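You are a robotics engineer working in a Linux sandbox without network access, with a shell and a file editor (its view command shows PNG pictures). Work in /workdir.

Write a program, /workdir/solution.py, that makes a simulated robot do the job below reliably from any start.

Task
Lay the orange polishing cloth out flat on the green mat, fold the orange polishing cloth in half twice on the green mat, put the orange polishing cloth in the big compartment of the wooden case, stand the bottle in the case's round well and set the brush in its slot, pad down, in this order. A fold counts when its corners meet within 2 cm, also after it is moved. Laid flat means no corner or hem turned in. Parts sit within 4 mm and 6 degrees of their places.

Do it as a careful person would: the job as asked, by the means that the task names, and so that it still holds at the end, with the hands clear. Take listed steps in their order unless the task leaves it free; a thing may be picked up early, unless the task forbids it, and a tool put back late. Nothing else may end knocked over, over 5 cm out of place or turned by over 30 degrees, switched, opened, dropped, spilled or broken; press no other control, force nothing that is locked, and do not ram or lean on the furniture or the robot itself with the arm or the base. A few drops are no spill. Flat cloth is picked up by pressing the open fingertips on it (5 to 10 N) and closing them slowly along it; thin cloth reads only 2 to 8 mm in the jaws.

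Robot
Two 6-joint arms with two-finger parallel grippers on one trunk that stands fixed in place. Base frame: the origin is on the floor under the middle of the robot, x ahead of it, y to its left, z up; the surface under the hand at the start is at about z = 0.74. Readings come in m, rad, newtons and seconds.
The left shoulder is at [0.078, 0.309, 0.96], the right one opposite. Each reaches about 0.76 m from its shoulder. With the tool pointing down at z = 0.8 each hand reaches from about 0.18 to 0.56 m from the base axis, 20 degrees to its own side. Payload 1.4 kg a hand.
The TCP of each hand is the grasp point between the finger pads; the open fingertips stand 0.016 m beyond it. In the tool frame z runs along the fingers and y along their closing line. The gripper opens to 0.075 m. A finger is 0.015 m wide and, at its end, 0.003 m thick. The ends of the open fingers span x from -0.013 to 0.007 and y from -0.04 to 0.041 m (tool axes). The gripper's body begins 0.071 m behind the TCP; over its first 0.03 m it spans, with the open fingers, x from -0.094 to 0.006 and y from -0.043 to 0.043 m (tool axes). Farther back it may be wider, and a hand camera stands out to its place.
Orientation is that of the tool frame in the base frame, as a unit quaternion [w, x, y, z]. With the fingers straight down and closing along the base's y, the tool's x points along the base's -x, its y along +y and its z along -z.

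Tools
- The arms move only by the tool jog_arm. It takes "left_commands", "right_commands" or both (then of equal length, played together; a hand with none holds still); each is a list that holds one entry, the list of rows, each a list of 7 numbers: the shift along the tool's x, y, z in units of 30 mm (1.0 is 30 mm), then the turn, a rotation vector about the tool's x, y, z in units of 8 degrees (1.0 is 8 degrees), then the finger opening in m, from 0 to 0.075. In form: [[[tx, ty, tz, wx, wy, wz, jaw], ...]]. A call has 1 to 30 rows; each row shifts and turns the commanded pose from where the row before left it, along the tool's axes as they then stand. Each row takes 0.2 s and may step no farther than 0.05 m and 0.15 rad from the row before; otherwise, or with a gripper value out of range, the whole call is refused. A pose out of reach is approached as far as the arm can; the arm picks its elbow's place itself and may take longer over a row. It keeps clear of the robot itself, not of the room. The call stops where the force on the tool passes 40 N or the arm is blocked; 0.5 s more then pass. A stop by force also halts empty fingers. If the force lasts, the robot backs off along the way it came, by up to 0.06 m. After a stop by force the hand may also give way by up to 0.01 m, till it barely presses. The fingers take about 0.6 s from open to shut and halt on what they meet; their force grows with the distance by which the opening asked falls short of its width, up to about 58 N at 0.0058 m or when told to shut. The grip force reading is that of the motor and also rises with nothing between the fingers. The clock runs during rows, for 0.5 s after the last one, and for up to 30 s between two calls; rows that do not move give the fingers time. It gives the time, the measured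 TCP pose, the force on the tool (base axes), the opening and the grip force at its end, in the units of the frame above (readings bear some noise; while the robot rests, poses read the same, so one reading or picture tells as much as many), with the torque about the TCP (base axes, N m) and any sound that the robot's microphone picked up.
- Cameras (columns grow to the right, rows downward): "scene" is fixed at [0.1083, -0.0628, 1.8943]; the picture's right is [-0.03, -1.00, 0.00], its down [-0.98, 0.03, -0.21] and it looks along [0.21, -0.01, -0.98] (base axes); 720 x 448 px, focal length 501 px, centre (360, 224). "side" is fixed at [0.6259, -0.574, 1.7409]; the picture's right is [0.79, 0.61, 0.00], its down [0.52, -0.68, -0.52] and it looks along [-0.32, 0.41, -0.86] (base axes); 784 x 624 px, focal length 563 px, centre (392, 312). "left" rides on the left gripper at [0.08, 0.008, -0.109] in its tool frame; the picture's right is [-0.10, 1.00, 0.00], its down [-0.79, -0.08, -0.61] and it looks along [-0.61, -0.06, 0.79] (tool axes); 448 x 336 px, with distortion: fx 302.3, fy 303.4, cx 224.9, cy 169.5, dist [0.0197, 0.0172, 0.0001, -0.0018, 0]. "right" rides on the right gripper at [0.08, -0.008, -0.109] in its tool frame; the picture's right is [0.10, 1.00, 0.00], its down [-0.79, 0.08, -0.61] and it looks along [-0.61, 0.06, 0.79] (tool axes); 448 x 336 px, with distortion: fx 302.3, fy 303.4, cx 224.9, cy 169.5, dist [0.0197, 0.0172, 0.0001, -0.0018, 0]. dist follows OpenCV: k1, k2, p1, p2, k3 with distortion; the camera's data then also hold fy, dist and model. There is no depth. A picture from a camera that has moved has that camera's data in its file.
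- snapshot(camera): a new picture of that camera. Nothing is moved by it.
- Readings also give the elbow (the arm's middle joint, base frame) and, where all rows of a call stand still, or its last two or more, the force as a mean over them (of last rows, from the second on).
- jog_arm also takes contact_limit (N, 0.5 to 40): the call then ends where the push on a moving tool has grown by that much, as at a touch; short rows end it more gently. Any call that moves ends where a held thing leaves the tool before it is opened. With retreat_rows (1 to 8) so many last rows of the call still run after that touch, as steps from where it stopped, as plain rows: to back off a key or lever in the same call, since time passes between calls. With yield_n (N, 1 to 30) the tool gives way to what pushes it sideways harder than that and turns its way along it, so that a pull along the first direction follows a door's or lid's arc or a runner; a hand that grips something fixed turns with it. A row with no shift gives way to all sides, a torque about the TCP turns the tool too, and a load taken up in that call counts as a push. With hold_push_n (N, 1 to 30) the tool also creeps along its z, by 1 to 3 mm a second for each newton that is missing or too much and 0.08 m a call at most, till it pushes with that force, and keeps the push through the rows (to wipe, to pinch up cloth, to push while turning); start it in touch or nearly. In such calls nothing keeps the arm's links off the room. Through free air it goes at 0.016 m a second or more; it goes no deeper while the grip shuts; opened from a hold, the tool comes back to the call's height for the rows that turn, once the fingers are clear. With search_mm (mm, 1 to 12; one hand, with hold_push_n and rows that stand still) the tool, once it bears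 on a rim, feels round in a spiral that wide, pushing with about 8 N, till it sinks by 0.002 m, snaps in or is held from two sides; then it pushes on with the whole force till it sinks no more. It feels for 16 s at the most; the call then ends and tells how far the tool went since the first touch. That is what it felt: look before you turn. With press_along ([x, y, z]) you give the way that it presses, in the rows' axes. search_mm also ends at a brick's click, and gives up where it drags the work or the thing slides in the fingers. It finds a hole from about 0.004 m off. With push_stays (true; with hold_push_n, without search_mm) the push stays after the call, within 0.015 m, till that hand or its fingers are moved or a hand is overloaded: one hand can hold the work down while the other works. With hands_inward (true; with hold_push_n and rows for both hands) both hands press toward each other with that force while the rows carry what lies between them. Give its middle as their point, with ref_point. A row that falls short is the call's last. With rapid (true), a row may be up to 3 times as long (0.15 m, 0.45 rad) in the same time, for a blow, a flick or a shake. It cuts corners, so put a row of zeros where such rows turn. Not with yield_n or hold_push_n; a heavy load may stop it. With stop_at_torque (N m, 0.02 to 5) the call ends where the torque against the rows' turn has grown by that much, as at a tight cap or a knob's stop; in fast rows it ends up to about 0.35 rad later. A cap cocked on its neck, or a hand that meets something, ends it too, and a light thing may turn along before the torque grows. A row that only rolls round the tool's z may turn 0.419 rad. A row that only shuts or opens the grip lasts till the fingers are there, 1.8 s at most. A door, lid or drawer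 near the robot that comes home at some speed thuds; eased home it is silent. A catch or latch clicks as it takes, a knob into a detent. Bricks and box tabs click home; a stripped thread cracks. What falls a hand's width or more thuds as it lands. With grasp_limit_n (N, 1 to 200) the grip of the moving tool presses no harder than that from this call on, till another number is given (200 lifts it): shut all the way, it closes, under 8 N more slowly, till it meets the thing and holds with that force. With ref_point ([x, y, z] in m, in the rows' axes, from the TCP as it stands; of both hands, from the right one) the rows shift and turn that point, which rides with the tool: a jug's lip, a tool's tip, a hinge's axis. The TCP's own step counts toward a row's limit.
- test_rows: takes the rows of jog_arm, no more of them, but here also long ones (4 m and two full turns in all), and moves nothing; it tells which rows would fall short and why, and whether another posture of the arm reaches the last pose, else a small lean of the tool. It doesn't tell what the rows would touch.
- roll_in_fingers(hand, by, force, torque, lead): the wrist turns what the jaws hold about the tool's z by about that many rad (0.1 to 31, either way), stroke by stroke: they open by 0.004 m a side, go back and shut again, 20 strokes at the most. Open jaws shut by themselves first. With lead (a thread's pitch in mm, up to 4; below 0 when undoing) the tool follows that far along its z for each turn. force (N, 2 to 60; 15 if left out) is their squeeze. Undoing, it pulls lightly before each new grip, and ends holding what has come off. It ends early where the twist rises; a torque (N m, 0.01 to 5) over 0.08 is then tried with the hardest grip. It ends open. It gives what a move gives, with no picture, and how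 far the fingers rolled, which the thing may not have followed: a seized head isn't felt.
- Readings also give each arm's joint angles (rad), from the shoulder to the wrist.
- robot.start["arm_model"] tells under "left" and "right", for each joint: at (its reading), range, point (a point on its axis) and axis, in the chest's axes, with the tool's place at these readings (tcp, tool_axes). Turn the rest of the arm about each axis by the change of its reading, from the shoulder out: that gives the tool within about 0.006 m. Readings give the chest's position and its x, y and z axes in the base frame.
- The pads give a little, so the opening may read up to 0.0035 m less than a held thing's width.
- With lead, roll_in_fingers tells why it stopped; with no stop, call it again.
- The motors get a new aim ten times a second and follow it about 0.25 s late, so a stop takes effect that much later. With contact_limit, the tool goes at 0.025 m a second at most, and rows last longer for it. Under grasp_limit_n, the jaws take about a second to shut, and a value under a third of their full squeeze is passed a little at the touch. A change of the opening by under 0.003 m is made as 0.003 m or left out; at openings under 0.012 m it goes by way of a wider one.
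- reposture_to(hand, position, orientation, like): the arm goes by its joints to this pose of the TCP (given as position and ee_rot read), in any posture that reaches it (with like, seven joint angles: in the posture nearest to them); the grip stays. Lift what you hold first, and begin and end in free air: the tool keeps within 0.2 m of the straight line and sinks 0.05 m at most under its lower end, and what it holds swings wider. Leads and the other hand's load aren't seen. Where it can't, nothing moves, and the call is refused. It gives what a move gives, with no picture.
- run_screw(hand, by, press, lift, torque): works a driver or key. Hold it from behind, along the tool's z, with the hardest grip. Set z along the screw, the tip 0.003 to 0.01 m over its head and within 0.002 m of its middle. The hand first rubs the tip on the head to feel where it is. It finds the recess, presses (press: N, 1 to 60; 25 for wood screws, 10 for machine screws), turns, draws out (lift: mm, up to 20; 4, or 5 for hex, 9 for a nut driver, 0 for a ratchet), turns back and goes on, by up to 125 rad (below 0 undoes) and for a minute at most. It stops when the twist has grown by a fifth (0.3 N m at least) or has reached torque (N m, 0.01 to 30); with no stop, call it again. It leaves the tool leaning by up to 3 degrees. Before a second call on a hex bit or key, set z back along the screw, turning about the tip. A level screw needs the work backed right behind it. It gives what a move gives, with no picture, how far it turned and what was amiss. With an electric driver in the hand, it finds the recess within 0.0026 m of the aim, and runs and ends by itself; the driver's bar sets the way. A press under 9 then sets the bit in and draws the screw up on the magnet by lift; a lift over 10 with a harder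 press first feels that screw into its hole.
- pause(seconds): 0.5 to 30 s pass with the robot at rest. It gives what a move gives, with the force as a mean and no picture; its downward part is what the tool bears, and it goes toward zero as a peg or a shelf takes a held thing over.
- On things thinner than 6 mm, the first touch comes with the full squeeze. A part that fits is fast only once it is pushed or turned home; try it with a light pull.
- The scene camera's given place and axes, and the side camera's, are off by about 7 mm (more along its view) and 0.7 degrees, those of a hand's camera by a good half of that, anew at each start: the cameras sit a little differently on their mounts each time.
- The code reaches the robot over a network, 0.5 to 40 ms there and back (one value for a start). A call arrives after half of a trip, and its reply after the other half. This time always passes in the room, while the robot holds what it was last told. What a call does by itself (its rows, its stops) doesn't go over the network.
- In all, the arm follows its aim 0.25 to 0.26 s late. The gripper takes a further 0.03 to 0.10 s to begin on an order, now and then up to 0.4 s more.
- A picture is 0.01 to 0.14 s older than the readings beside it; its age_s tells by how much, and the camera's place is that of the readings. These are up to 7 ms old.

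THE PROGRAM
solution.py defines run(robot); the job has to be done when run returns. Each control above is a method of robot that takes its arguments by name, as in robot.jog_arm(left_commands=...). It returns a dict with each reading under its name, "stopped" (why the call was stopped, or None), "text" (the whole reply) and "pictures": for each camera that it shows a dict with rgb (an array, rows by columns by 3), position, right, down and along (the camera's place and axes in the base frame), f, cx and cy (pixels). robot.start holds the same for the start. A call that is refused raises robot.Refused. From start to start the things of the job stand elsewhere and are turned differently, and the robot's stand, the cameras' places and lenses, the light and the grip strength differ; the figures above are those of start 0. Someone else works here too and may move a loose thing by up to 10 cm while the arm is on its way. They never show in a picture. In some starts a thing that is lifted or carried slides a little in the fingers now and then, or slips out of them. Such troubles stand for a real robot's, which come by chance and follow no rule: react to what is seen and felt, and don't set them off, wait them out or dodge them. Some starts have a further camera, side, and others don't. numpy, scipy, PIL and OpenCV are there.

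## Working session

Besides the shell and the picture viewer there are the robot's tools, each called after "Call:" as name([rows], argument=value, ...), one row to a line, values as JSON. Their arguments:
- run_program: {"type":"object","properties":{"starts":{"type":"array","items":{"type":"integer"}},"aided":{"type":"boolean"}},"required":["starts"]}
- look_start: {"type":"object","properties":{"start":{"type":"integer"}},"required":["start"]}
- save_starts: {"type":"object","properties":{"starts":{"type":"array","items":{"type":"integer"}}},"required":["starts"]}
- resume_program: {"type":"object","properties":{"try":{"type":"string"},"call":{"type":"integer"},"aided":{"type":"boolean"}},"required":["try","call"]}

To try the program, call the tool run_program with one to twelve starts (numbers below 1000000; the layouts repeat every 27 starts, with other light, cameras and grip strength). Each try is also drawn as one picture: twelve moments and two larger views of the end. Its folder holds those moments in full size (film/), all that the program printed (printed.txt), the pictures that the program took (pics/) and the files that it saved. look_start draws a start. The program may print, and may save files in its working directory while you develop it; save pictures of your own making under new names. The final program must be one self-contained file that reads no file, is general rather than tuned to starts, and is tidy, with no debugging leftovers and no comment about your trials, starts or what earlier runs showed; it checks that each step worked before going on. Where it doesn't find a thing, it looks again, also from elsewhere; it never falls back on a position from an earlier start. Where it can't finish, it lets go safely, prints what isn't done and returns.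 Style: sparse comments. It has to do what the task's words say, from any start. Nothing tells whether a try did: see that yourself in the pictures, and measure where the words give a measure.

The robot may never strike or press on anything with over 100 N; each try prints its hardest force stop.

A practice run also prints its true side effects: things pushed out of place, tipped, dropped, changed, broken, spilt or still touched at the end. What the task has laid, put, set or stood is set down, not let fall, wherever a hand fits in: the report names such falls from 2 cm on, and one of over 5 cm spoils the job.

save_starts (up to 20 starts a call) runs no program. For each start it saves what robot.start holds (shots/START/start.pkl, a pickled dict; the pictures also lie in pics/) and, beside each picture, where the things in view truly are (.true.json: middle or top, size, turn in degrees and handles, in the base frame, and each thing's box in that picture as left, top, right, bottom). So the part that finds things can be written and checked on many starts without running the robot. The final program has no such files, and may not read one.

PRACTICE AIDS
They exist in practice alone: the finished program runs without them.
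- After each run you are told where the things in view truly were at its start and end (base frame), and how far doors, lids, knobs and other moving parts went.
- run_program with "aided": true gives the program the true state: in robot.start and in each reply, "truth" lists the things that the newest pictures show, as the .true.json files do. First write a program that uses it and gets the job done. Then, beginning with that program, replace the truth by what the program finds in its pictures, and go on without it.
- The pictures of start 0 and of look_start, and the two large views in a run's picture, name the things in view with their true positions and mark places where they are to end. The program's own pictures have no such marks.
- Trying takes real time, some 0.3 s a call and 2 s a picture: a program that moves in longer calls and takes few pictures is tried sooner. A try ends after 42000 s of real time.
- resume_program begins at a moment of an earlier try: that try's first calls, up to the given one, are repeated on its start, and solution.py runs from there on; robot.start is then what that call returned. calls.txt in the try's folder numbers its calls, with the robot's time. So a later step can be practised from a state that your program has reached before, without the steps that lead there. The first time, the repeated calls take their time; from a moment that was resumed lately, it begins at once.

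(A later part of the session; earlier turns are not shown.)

```bash
cd /workdir && cat src/a_core.py
```

```text
"""Spread, fold and pack the polishing cloth, then stow the bottle and the brush."""
import re
from collections import namedtuple
from contextlib import suppress
from itertools import chain, product

import cv2
import numpy as np
from scipy import ndimage as ndi
from scipy.optimize import least_squares
from scipy.spatial import ConvexHull
from scipy.spatial.transform import Rotation

TABLE = 0.74
MAT_HALF = np.array([0.15, 0.18])
OPEN = 0.075
TIP = 0.016
UP = np.array([0.0, 0.0, 1.0])
DOWN = np.diag([-1.0, 1.0, -1.0])


class Failed(Exception):
    pass


class Setback(Failed):
    """A step went wrong in a way that another try may mend."""


def must(done, what="a move was cut short"):
    if not done:
        raise Setback(what)


# ---------------------------------------------------------------- geometry

def rot(v):
    return cv2.Rodrigues(np.array(v, float))[0]


def rotvec(R):
    return Rotation.from_matrix(R).as_rotvec()


def norm(v):
    return float(np.linalg.norm(v))


def unit(v):
    v = np.asarray(v, float)
    return v / (np.linalg.norm(v, axis=-1, keepdims=True) + 1e-12)


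def heading(v):
    return float(np.arctan2(v[1], v[0]))


def way(angle):
    return np.array([np.cos(angle), np.sin(angle)])


def wrap(angle, period=2 * np.pi):
    return (angle + period / 2) % period - period / 2


def at(xy, height=0.0):
    return np.array([xy[0], xy[1], TABLE + height])


def tool(yaw, tilt=0.0, lean=0.0):
    """Fingers down, closing across `yaw`; tilt swings them towards `yaw`, lean to its left."""
    return rot([0, 0, yaw]) @ rot([lean, 0, 0]) @ rot([0, -tilt, 0]) @ DOWN


def blend(a, b, t):
    return a[0] + (b[0] - a[0]) * t, a[1] @ rot(rotvec(a[1].T @ b[1]) * t)


class View:
    """A picture with the pose of its camera."""

    def __init__(self, pic):
        self.rgb = np.asarray(pic["rgb"])
        self.pos = np.array(pic["position"], float)
        axes = np.array([pic["right"], pic["down"], pic["along"]], float).T
        self.R = Rotation.from_matrix(axes).as_matrix()
        self.K = np.array([[pic["f"], 0, pic["cx"] - 0.5],
                           [0, pic.get("fy", pic["f"]), pic["cy"] - 0.5], [0, 0, 1]], float)
        self.dist = np.array(pic.get("dist", np.zeros(5)), float)
        self.hidden = np.zeros(self.rgb.shape[:2], np.uint8)

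    def hide(self, points):
        hull = cv2.convexHull(np.round(self.project(points)).astype(np.int32))
        cv2.fillConvexPoly(self.hidden, hull, 1)
        cv2.polylines(self.hidden, [hull], True, 1, 4)

    def tones(self, pixels):
        tones = chroma(self.rgb, 0.6 * pixels) * np.float32([2, 1.5, 1])
        return np.where(self.hidden[..., None], np.nan, tones)

    def rays(self, uv):
        uv = np.asarray(uv, float).reshape(-1, 1, 2)
        flat = cv2.undistortPoints(uv, self.K, self.dist).reshape(-1, 2)
        return unit(np.c_[flat, np.ones(len(flat))])

    def hit(self, uv, height=0.0):
        d = self.rays(uv) @ self.R.T
        return self.pos + d * ((TABLE + height - self.pos[2]) / np.minimum(d[:, 2], -1e-3))[:, None]

    def project(self, points):
        c = (np.asarray(points, float) - self.pos) @ self.R
        z = np.maximum(c[..., 2], 1e-3)
        x, y = np.clip(c[..., 0] / z, -3, 3), np.clip(c[..., 1] / z, -3, 3)
        k1, k2, p1, p2, k3 = self.dist
        r2 = np.minimum(x * x + y * y, 1.5)
        gain = 1 + r2 * (k1 + r2 * (k2 + r2 * k3))
        u = x * gain + 2 * p1 * x * y + p2 * (r2 + 2 * x * x)
        v = y * gain + p1 * (r2 + 2 * y * y) + 2 * p2 * x * y
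        uv = np.stack([u * self.K[0, 0] + self.K[0, 2], v * self.K[1, 1] + self.K[1, 2]], -1)
        uv[c[..., 2] < 1e-3] = -1e4
        return uv

    def sample(self, image, points, fill=0.0):
        """Values of `image` where these 3-D points (a 2-D array of them) appear."""
        uv = self.project(points).astype(np.float32)
        return cv2.remap(image.astype(np.float32), uv[..., 0], uv[..., 1], cv2.INTER_LINEAR,
                         borderValue=(fill,) * 4)


class Grid:
    """A square raster on the table: rows run along x, columns along y."""

    def __init__(self, centre, half, step):
        self.step = step
        self.origin = np.array(centre[:2], float) - half
        n = int(round(2 * half / step)) + 1
        self.xy = self.origin + np.stack(np.mgrid[:n, :n], -1) * step

    def points(self, height=0.0):
        return np.dstack([self.xy, np.full(self.xy.shape[:2], TABLE + height)])

    def cell(self, xy):
        return (np.asarray(xy, float)[..., :2] - self.origin) / self.step

    def value(self, image, xy):
        c = self.cell(xy)
        flat = ndi.map_coordinates(image.astype(np.float32), c.reshape(-1, 2).T, order=1)
        return flat.reshape(c.shape[:-1])


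# ---------------------------------------------------------------- arms

REST = np.array([0, 0, np.pi / 2, np.pi / 2, np.pi / 2, 0])
LOW = np.array([-2.58, -1.53, 0.50, -1.535, 0.035, -2.059])
HIGH = np.array([2.58, 2.05, 3.05, 1.535, 3.106, 2.059])
WRIST = np.array([-0.044, 0, -0.1663])
FINGERTIPS = np.array([[0.0056, -0.0396, TIP], [0.0056, 0.0396, TIP]])
FINGER = [np.array([(x, y, z) for z, low, high, thick in part for x in (low, high) for y in (0, thick)]) for part in (
    ((TIP, -0.013, 0.007, 0.004), (-0.005, -0.02, 0.008, 0.008)),
    ((-0.005, -0.02, 0.008, 0.008), (-0.07, -0.04, 0.02, 0.03)))]
SAG = np.radians([0, 0.033, 0.06, 0.22, 0.2, 0])
STIFFNESS = np.array([80, 80, 80, 10, 10, 10])
PLAY = np.radians([0, 0, 0, 0.08, 0.14, 0])
# base shift and tilt, six joint zeros, camera shift and turn, the base's own share of shift and yaw
PRIOR = np.array([0.02, 0.012, 0.003, 0.004, 0.014, 0.012, 0.008, 0.01, 0.05, 0.025, 0.06,
                  0.006, 0.004, 0.007, 0.007, 0.005, 0.005, 0.006, 0.006, 0.012])


class Arm:
    """Kinematics of one arm, as read from the motors and as calibrated against the mat."""

    def __init__(self, side, start):
        self.side = side
        self.sign = s = 1 if side == "left" else -1
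        self.base = np.array([0.06, 0.3 * s])
        self.pivots = np.array([[0.06, 0, 0.9191], [0.08, 0, 0.96], [0.08, 0, 1.224], [0.325, 0, 1.284],
                                [0.3645, 0, 1.21], [0.325, 0, 1.1747]]) + [0, 0.3 * s, 0]
        self.axes = np.array([[0, 0, -s], [0, 1, 0], [0, 1, 0], [0, 1, 0], [s, 0, 0], [0, 0, s]], float)
        self.rest_tcp = np.array([0.281, 0.3 * s, 1.0437])
        self.lens = np.array([0.0802, 0.0078, -0.1102] if s > 0 else [0.0792, -0.0067, -0.1089])
        self.lens_axes = rot(np.radians([-28.45, -31.36, 91.71] if s > 0 else [-30.55, -27.72, 81.04]))
        self.error = np.zeros(len(PRIOR))
        self.jaw = OPEN
        self.holding = 0.0
        self.body = 0.0
        self.astray = False
        self.read(start)
        self.command = self.reading

    def read(self, reply):
        w, x, y, z = reply[self.side + "_ee_rot"]
        self.reading = (np.array(reply[self.side + "_position"], float),
                        Rotation.from_quat([x, y, z, w]).as_matrix())
        self.q = np.array(reply[self.side + "_joint angles"], float)[[0, 1, 3, 4, 5, 6]]
        self.width = reply[self.side + "_grip_width"]
        self.grip = reply[self.side + "_grasp_force"]
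        self.force = np.array(reply.get(self.side + "_mean force", reply[self.side + "_wrist_force"]), float)

    def chain(self, q, R=np.eye(3), t=np.zeros(3)):
        pivots, axes = np.zeros((6, 3)), np.zeros((6, 3))
        for i, (o, a) in enumerate(zip(self.pivots, self.axes)):
            pivots[i], axes[i] = R @ o + t, R @ a
            turn = rot(a * (q[i] - REST[i]))
            R, t = R @ turn, t + R @ (o - turn @ o)
        return (R @ self.rest_tcp + t, R @ DOWN), pivots, axes

    def joints(self, pose):
        """Joint angles for a pose, and how far each stays inside its range."""
        p, R = pose
        w = p + R @ WRIST - [*self.base, 0.96]
        yaw = np.arctan2(w[1], w[0])
        M = rot([0, 0, -yaw]) @ R @ DOWN
        pitch, swing = np.arctan2(M[0, 2], M[2, 2]), np.arcsin(np.clip(-M[1, 2], -1, 1))
        roll = np.arctan2(M[1, 0], M[1, 1])
        r, z = np.hypot(w[0], w[1]) - 0.02 + 0.074 * np.sin(pitch), w[2] + 0.074 * np.cos(pitch)
        upper, fore = 0.264, np.hypot(0.245, 0.06)
        c = (r * r + z * z - upper ** 2 - fore ** 2) / (2 * upper * fore)
        bend = np.arccos(np.clip(c, -1, 1))
        shoulder = np.arctan2(r, z) - np.arctan2(fore * np.sin(bend), upper + fore * np.cos(bend))
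        elbow = bend - np.arctan2(0.245, 0.06)
        s = self.sign
        q = np.array([-s * yaw, shoulder, elbow, pitch - shoulder - elbow, s * swing, s * roll]) + REST
        slack = q - LOW
        slack[2] = 1.07 * (0.966 - c)
        return q, np.minimum(slack, HIGH - q)

    def true_chain(self, q):
        (p, R), o, a = self.chain(q)
        wrist = p + R @ WRIST
        masses = np.array([1.2, 1.0, 0.45, 0.4, 0.35, 0.75])
        centres = np.array([(o[1] + o[2]) / 2, (o[2] + o[3]) / 2, o[3], (o[3] + wrist) / 2, wrist,
                            p + R @ [-0.035, 0, -0.09]])
        load = np.zeros(6)
        for i, first in ((1, 0), (2, 1), (3, 3), (4, 4)):
            arm = masses[first:] @ (centres[first:] - o[i])
            load[i] = 9.81 * (a[i, 1] * arm[0] - a[i, 0] * arm[1])
        e = self.error
        # Of the base's error, less shows as the elbow straightens; the mat's share of it stays.
        own, tilt = np.array([e[6:9] @ [-0.084, 0.18, 0.24] + e[17], e[18], e[2]]), np.array([e[3], e[4], 0])
        lever, slip = np.cross(a[2], o[3] - o[2]), own + np.cross(tilt, o[3] - o[0])
        shown = (1 + (slip @ (o[3] - o[1]) / (0.155 * abs(lever @ (o[3] - o[1])) + 1e-5)) ** 20) ** -0.05
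        R = rot(shown * tilt - (1 - shown) * e[19] * UP)
        q = q + e[5:11] + SAG * load + PLAY * np.tanh(load / 0.1)
        return self.chain(q, R, e[:3] - (1 - shown) * own + o[0] - R @ o[0])

    def true(self, pose):
        """Where the tool really is when the motors read `pose`."""
        q = self.joints(pose)[0]
        (p0, R0), (p1, R1) = self.chain(q)[0], self.true_chain(q)[0]
        return p1 + pose[0] - p0, R1 @ rot(rotvec(R0.T @ pose[1]))

    def nominal(self, pose):
        guess = pose
        for _ in range(6):
            p, R = self.true(guess)
            guess = guess[0] + pose[0] - p, rot(rotvec(pose[1] @ R.T @ guess[1]))
            if norm(pose[0] - p) < 0.0005:
                break
        return guess

    def margin(self, pose):
        rough = self.joints(pose)[1].min()
        return self.joints(self.nominal(pose))[1].min() if -0.2 < rough < 0.35 else rough

    @property
    def pose(self):
        return self.true(self.reading)

    @property
    def aim(self):
        return self.true(self.command)

    def pressing(self, pose, newtons, point=(0, 0, TIP)):
        """The command under which this point of the tool at `pose` bears straight down with this force."""
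        q = self.joints(self.nominal(pose))[0]
        (p, R), o, a = self.chain(q)
        return self.chain(q - newtons * np.cross(a, p + R @ point - o)[:, 2] / STIFFNESS)[0]

    def bearing(self, xy):
        return heading(np.asarray(xy)[:2] - self.base)

    def camera(self, pose):
        e = self.error
        return pose[0] + pose[1] @ (self.lens + e[11:14]), pose[1] @ self.lens_axes @ rot(e[14:17])

    def place(self, view):
        """Gives a hand picture the true pose of its camera."""
        if not hasattr(view, "reading"):
            R = view.R @ self.lens_axes.T
            view.reading = (view.pos - R @ self.lens, R)
        view.tool = self.true(view.reading)
        view.pos, view.R = self.camera(view.tool)
        return view

    def slopes(self, view):
        """The twist of the camera for a change of each part of the error."""
        q, error, twists = self.joints(view.reading)[0], self.error, []
        p0, R0 = self.camera(self.true_chain(q)[0])
        for self.error in error + 1e-4 * np.eye(len(error)):
            p, R = self.camera(self.true_chain(q)[0])
            twists.append([*(p - p0), *(R @ R0.T)[[2, 0, 1], [1, 2, 0]]])
        self.error = error
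        return np.array(twists).T / 1e-4

    def calibrate(self, views, mat):
        edges = [(v, v.rays(uv)) for v in views for uv in [mat_edge(v)] if len(uv) > 10]
        tips = find_fingertips(views)
        if len(edges) < 4:
            return False
        loose = np.linalg.inv(np.diag(np.repeat([0.0004, 0.0012], 3) ** 2))
        for k in range(18):
            H, g = np.diag(1 / PRIOR ** 2), -self.error / PRIOR ** 2
            misses = []
            for view, rays in edges:
                self.place(view)
                r, J = mat.misfit(view.pos, view.R, rays)
                misses.append(np.abs(r))
                T = self.slopes(view)
                Jw = J / (1.44 * (1 + (r / max(1.0, 40 * 0.75 ** k)) ** 2))[:, None]
                keep = T.T @ loose @ np.linalg.inv(loose + J.T @ Jw)
                H += keep @ J.T @ Jw @ T
                g -= keep @ Jw.T @ r
            for tip, ray in zip(FINGERTIPS, tips):
                axes = self.lens_axes @ rot(self.error[14:17])
                c = axes.T @ (tip - self.lens - self.error[11:14])
                P = np.array([[1, 0, -c[0] / c[2]], [0, 1, -c[1] / c[2]]]) / c[2] / 0.0018
                J = np.zeros((2, len(PRIOR)))
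                J[:, 11:14], J[:, 14:17] = -P @ axes.T, P @ np.cross(np.eye(3), c)
                r = (c[:2] / c[2] - ray[:2] / ray[2]) / 0.0018
                w = 1 / (1 + (norm(r) / max(4.0, 100 * 0.5 ** k)) ** 2)
                H += w * J.T @ J
                g -= w * J.T @ r
            self.error = self.error + np.linalg.solve(H, g) * min(1, 4 * 0.82 ** k)
        for view in views:
            self.place(view)
        self.fit = np.median(np.concatenate(misses))
        return self.fit < 0.8


def find_fingertips(views):
    light = np.median([v.rgb.astype(np.float32).sum(2) for v in views], 0)
    found = []
    for left in (90, 250):
        patch = light[85:190, left:left + 110]
        dark = cv2.resize(patch, None, fx=4, fy=4) < np.percentile(patch, [3, 60]).mean()
        v, u = np.nonzero(largest(dark))
        top = v < v.min() + 6
        found.append([(u[top].mean() + 0.5) / 4 - 0.5 + left, v.min() / 4 + 84.5])
    return views[0].rays(found)


def largest(mask):
    labels, count = ndi.label(mask)
    return labels == np.argmax(np.bincount(labels[mask])) if count else mask


# ---------------------------------------------------------------- the mat

def greenness(rgb, blur=0.8):
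    im = cv2.GaussianBlur(rgb.astype(np.float32), (0, 0), blur)
    light = im.sum(2) + 10
    green = (im[..., 1] - im[..., 0]) / light
    return green, light, (green > 0.03) & (im[..., 1] > im[..., 2]) & (light > 120)


def chroma(rgb, blur=0.7):
    """Redness, yellowness and brightness, all as logarithms."""
    log = np.log(cv2.GaussianBlur(rgb.astype(np.float32), (0, 0), blur) + 4)
    return np.dstack([log[..., 0] - log[..., 1], log[..., 1] - log[..., 2], log[..., 0]])


def mat_edge(view):
    """Sub-pixel points where the mat meets the bare table."""
    green, light, mask = greenness(view.rgb)
    mask = cv2.morphologyEx(mask.astype(np.uint8), cv2.MORPH_OPEN, np.ones((3, 3), np.uint8))
    steps = np.arange(-5, 5.01, 0.5)
    found = [np.zeros((0, 2))]
    for c in cv2.findContours(mask, cv2.RETR_EXTERNAL, cv2.CHAIN_APPROX_NONE)[0]:
        if cv2.contourArea(c) < 300:
            continue
        c = c[:, 0].astype(float)
        t = unit(np.roll(c, -4, 0) - np.roll(c, 4, 0))
        out = np.c_[-t[:, 1], t[:, 0]]
        P = c[:, None] + out[:, None] * steps[:, None]
        G, L = (ndi.map_coordinates(a, [P[..., 1], P[..., 0]], order=1) for a in (green, light))
        good = (G[:, 0] > 0.05) & (G[:, -1] < -0.04) & (G[:, -1] > -0.19) & (L.min(1) > 0.65 * L[:, 0])
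        D = G * L
        f = (D - D[:, -1:]) / (D[:, :1] - D[:, -1:] + 1e-6)
        i, n = np.maximum(np.argmax(f < 0.5, 1), 1), np.arange(len(c))
        k = steps[i - 1] + 0.5 * (f[n, i - 1] - 0.5) / (f[n, i - 1] - f[n, i] + 1e-6)
        found.append((c + out * k[:, None])[good][::3])
    return np.vstack(found)


class Mat:
    """The mat is the common reference of all cameras and both arms."""

    def __init__(self, centre, yaw):
        self.centre, self.yaw = np.array(centre, float), yaw
        self.R = rot([0, 0, yaw])

    def point(self, x, y):
        return self.centre + self.R[:2, :2] @ [x, y]

    def local(self, xy):
        return (np.asarray(xy)[..., :2] - self.centre) @ self.R[:2, :2]

    def misfit(self, pos, R, rays):
        """Miss of each ray from the nearest edge, in pixels, and its slope by a twist of the camera."""
        d = rays @ R.T
        P = pos + d * ((TABLE - pos[2]) / np.minimum(d[:, 2], -1e-3))[:, None]
        local = self.local(P)
        over = np.abs(local) - MAT_HALF
        axis, n = np.argmax(over, 1), np.arange(len(P))
        out, along = self.R.T[axis] * np.sign(local[n, axis])[:, None], self.R.T[1 - axis]
        m = np.cross(P - out * over[n, axis][:, None] - pos, along)
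        far = np.linalg.norm(m, axis=1, keepdims=True)
        scale = 302 * np.sign((m * out).sum(1))[:, None]
        return (m * d * scale / far).sum(1), np.c_[np.cross(d, along), np.cross(d, m)] * scale / far

    def table_colour(self, views):
        grid = Grid(self.centre, 0.3, 0.004)
        over = (np.abs(self.local(grid.xy)) - MAT_HALF).max(-1)
        ring = (over > 0.015) & (over < 0.08) & (self.local(grid.xy)[..., 0] > -0.1)
        seen = np.vstack([v.sample(chroma(v.rgb), grid.points(), np.nan)[ring] for v in views])
        seen = seen[np.isfinite(seen[:, 0])]
        return np.median(seen[(seen[:, 0] > 0.08) & (seen[:, 0] < 0.42) & (seen[:, 2] > 4.3)], 0)

    def table_edge(self, views):
        """The x of the table's near edge: where the colour of the bare strip before the mat ends."""
        xs = -MAT_HALF[0] - np.arange(0.012, 0.12, 0.001)
        points = np.array([[at(self.point(x, y)) for y in np.arange(-0.25, 0.2, 0.005)] for x in xs])
        found = []
        for view in views:
            tones = view.sample(chroma(view.rgb), points)
            bare = np.abs(tones[0] - self.table_colour([view])).sum(-1) < 0.5
            found += list(xs[np.argmax(np.abs(tones - tones[0]).sum(-1) > 0.45, 0)][bare])
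        return float(np.median(found))

    def align(self, view):
        """Corrects the pose of a fixed camera."""
        rays = view.rays(mat_edge(view))
        if len(rays) < 30:
            return
        pos, R, x = view.pos, view.R, np.zeros(6)
        sigma = np.repeat([0.012, 0.012], 3)
        for k in range(10):
            r, J = self.misfit(pos + x[:3], rot(x[3:]) @ R, rays)
            Jw = J / (0.3 * (1 + (r / max(0.4, 10 * 0.5 ** k)) ** 2))[:, None]
            x -= np.linalg.solve(J.T @ Jw + np.diag(1 / sigma ** 2), Jw.T @ r + x / sigma ** 2)
        view.pos, view.R = pos + x[:3], rot(x[3:]) @ R


def find_mat(views):
    fits = []
    for view in views:
        grid = Grid([0.5, 0.0], 0.6, 0.004)
        seen = largest(ndi.binary_opening(view.sample(greenness(view.rgb)[2], grid.points()) > 0.5))
        if seen.sum() * grid.step ** 2 < 0.5 * 4 * MAT_HALF.prod():
            continue
        centre, size, angle = cv2.minAreaRect(grid.xy[seen].astype(np.float32))
        if np.abs(np.sort(size) - 2 * MAT_HALF).max() < 0.025:
            yaw = np.radians(angle) + (np.pi / 2 if size[0] > size[1] else 0)
            fits.append([*centre, wrap(yaw, np.pi)])
    if fits:
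        x, y, yaw = np.mean(fits, 0)
        return Mat([x, y], yaw)
    return None


# ---------------------------------------------------------------- motion

class Rig:
    """Both arms and all cameras, in the frame that the mat defines."""

    def __init__(self, robot):
        self.robot = robot
        self.left, self.right = self.arms = [Arm(side, robot.start) for side in ("left", "right")]
        self.fixed = {name: None for name in ("scene", "side") if name in robot.start["pictures"]}
        self.mat = self.edge = self.case = None
        self.wood = {}
        self.obstacles = []
        self.curl = 0.003

    def other(self, arm):
        return self.left if arm is self.right else self.right

    def read(self, reply):
        for arm in self.arms:
            arm.read(reply)
        for arm in self.arms:
            if arm.holding and arm.width < arm.holding:
                arm.holding = 0.0
                raise Setback("the %s hand lost its hold" % arm.side)

    def jog(self, steps, **options):
        """Plays the first steps in one call; returns how many are behind it, and why it ended early if it did."""
        rows, done, after = {arm: [] for arm in steps[0]}, 0, []
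        while done < len(steps) and len(after) < 30:
            parts = 1
            for arm, ((p, R), _) in steps[done].items():
                p0, R0 = arm.command
                length = max(norm(p - p0) / 0.048, norm(rotvec(R0.T @ R)) / 0.145)
                parts = max(parts, np.ceil(length / (3 if options.get("rapid") else 1)))
            for arm, (pose, arm.jaw) in steps[done].items():
                (p0, R0), (p, R) = arm.command, blend(arm.command, pose, 1 / parts)
                row = np.r_[R0.T @ (p - p0) / 0.03, np.degrees(rotvec(R0.T @ R)) / 8]
                rows[arm].append([*np.where(np.abs(row) < 1e-6, 0, row).tolist(), float(arm.jaw)])
                arm.command = p, R
            done += parts == 1
            after.append((done, {arm: arm.command for arm in rows}))
        reply = self.robot.jog_arm(**{arm.side + "_commands": [rows[arm]] for arm in rows}, **options)
        halt = reply["stopped"] or "".join(re.findall(r".*out of reach.*", reply["text"]))
        if halt:
            row = re.search(r"row (\d+)", halt)
            done, poses = after[min(int(row.group(1)), len(after)) - 1 if row else -1]
            for arm in rows:
                arm.read(reply)
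                arm.command = arm.reading if reply["stopped"] or arm.side + " hand" in halt else poses[arm]
                arm.astray = True
        self.read(reply)
        return done, halt

    def send(self, plan, **options):
        """Plays lists of (nominal pose, jaw); returns whether all of it was carried out, or very nearly."""
        steps = [{arm: own[min(i, len(own) - 1)] for arm, own in plan.items()}
                 for i in range(max(len(own) for own in plan.values()))]
        halts = 0
        while steps:
            done, halt = self.jog(steps, **options)
            if halt:
                halts += 1
                short = [float(metres) for metres in re.findall(r"short by ([\d.]+) m", halt)]
                if halts > 6 or "left the tool" not in halt and max(short, default=1) > 0.02:
                    return False
                done = done if short else max(done - 1, 0)
            steps = steps[done:]
        return True

    def move(self, goals, speed=0.2, jaw=None, rest=0, **options):
        """Takes each arm through its list of true poses, all in step, on straight lines."""
        goals = {arm: [poses] if isinstance(poses, tuple) else poses for arm, poses in goals.items()}
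        plan = {arm: [] for arm in goals}
        last = {arm: arm.aim for arm in goals}
        for i in range(max(len(poses) for poses in goals.values())):
            ends = {arm: poses[min(i, len(poses) - 1)] for arm, poses in goals.items()}
            count = max(max(norm(ends[a][0] - last[a][0]) / (0.2 * min(speed, 0.21)),
                            norm(rotvec(last[a][1].T @ ends[a][1])) / min(0.125, speed)) for a in goals)
            count = max(1, int(np.ceil(count)))
            for arm in goals:
                width = arm.jaw if jaw is None else jaw
                plan[arm] += [(arm.nominal(blend(last[arm], ends[arm], (k + 1) / count)), width)
                              for k in range(count)]
            last = ends
        for steps in plan.values():
            steps += steps[-1:] * rest
        return self.send(plan, **options)

    def swing(self, goals, jaw=None, rest=1):
        """Like move, but through free air by the joints, so that no pose on the way is out of reach."""
        spans = {arm: (arm.joints(arm.command)[0], arm.joints(arm.nominal(pose))[0]) for arm, pose in goals.items()}
        count = 1
        for arm, (q0, q1) in spans.items():
            poses = [arm.chain(q0 + (q1 - q0) * t)[0] for t in np.linspace(0, 1, 9)]
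            for (p0, R0), (p1, R1) in zip(poses, poses[1:]):
                count = max(count, int(np.ceil(8 * max(norm(p1 - p0) / 0.045, norm(rotvec(R0.T @ R1)) / 0.14))))
        plan = {}
        for arm, (q0, q1) in spans.items():
            q1 = np.clip(q1, LOW + 0.02, HIGH - 0.02)
            plan[arm] = [(arm.chain(q0 + (q1 - q0) * min(k + 1, count) / count)[0], arm.jaw if jaw is None else jaw)
                         for k in range(count + rest)]
        return self.send(plan)

    def grip(self, arms, jaw, rows=1, **options):
        return self.send({arm: [(arm.command, arm.jaw + (jaw - arm.jaw) * (k + 1) / rows) for k in range(rows)]
                          for arm in arms}, **options)

    def look(self, camera):
        name = camera.side if isinstance(camera, Arm) else camera
        view = View(self.robot.snapshot(camera=name)["pictures"][name])
        view.wood = self.wood.get(name)
        if isinstance(camera, Arm):
            camera.place(view)
            view.hidden[262:, 70:] = 1
            for side, part in product((1, -1), FINGER):
                view.hide(view.tool[0] + ((part + [0, camera.width / 2, 0]) * [1, side, 1]) @ view.tool[1].T)
        elif self.fixed[name] is not None:
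            view.pos, view.R = self.fixed[name]
        return view

    def overview(self):
        return [self.look(name) for name in self.fixed]

    def home(self, arm, aside=0.52):
        return np.r_[arm.base + 0.242 * way(aside * arm.sign), 0.98], tool((aside - 0.07) * arm.sign, 0.1)

    def park(self, *arms):
        """A halted call leaves the commanded pose in doubt; at home it is set anew."""
        arms = arms or self.arms
        if self.swing({arm: self.home(arm) for arm in arms}):
            for arm in (arm for arm in arms if arm.astray):
                x, y, z, w = Rotation.from_matrix(arm.command[1]).as_quat()
                with suppress(self.robot.Refused):
                    self.read(self.robot.reposture_to(hand=arm.side, position=arm.command[0].tolist(),
                                                      orientation=[w, x, y, z], like=np.insert(arm.q, 2, 0).tolist()))
                    arm.astray = False

    def survey_poses(self, arm, count):
        """Well spread poses from which the hand camera sees the edges of the mat."""
        options = []
        for yaw, tilt, lean, far in product(np.linspace(-1.2, 1.2, 9), np.linspace(-0.4, 0.5, 6),
                                            (-0.35, 0, 0.35), (0.33, 0.40, 0.47)):
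            R = tool(arm.bearing(self.mat.centre) + yaw, tilt, lean)
            sight = R @ unit([-0.4, 0, 0.9])
            p = at(self.mat.centre) - far * sight - R @ arm.lens
            q, slack = arm.joints((p, R))
            if slack.min() > 0.1 and sight[2] < -0.6 and p[2] > 0.9 and p[0] > 0.24 and p[1] * arm.sign > -0.14:
                options.append((q * [2, 1.5, 1.5, 1, 1.5, 0.7], (p, R)))
        chosen = [min(options, key=lambda o: o[0][5])]
        while len(chosen) < count:
            chosen.append(max(options, key=lambda o: min(norm(o[0] - c[0]) for c in chosen)))
        poses = [pose for _, pose in sorted(chosen, key=lambda o: o[0][5])]
        yaw = -arm.sign * arm.bearing(self.mat.centre)
        first, last = (arm.chain([yaw + 0.35 * s, 0.93, 0.63, 1.44, np.pi / 2 + 0.3 * s, 1.25 * s])[0] for s in (-1, 1))
        return [first, *poses, last]

    def calibrate(self):
        self.park()
        for aside in (0.75, 1.0, None):
            views = self.overview()
            self.mat = find_mat(views)
            if self.mat:
                break
            must(aside, "the mat is not to be seen")
            self.swing({arm: self.home(arm, aside) for arm in self.arms})
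        for name, view in zip(self.fixed, views):
            self.mat.align(view)
            self.fixed[name] = view.pos, view.R
            self.wood[name] = self.mat.table_colour([view])
        self.edge = self.mat.table_edge(views)
        for arm in self.arms:
            views = []
            for count in (8, 13):
                for pose in self.survey_poses(arm, count):
                    self.swing({arm: pose})
                    views.append(self.look(arm))
                if arm.calibrate(views, self.mat):
                    break
            else:
                raise Failed("the %s hand's camera does not agree with the mat" % arm.side)
            self.wood[arm.side] = self.mat.table_colour(views)
            self.park(arm)
```

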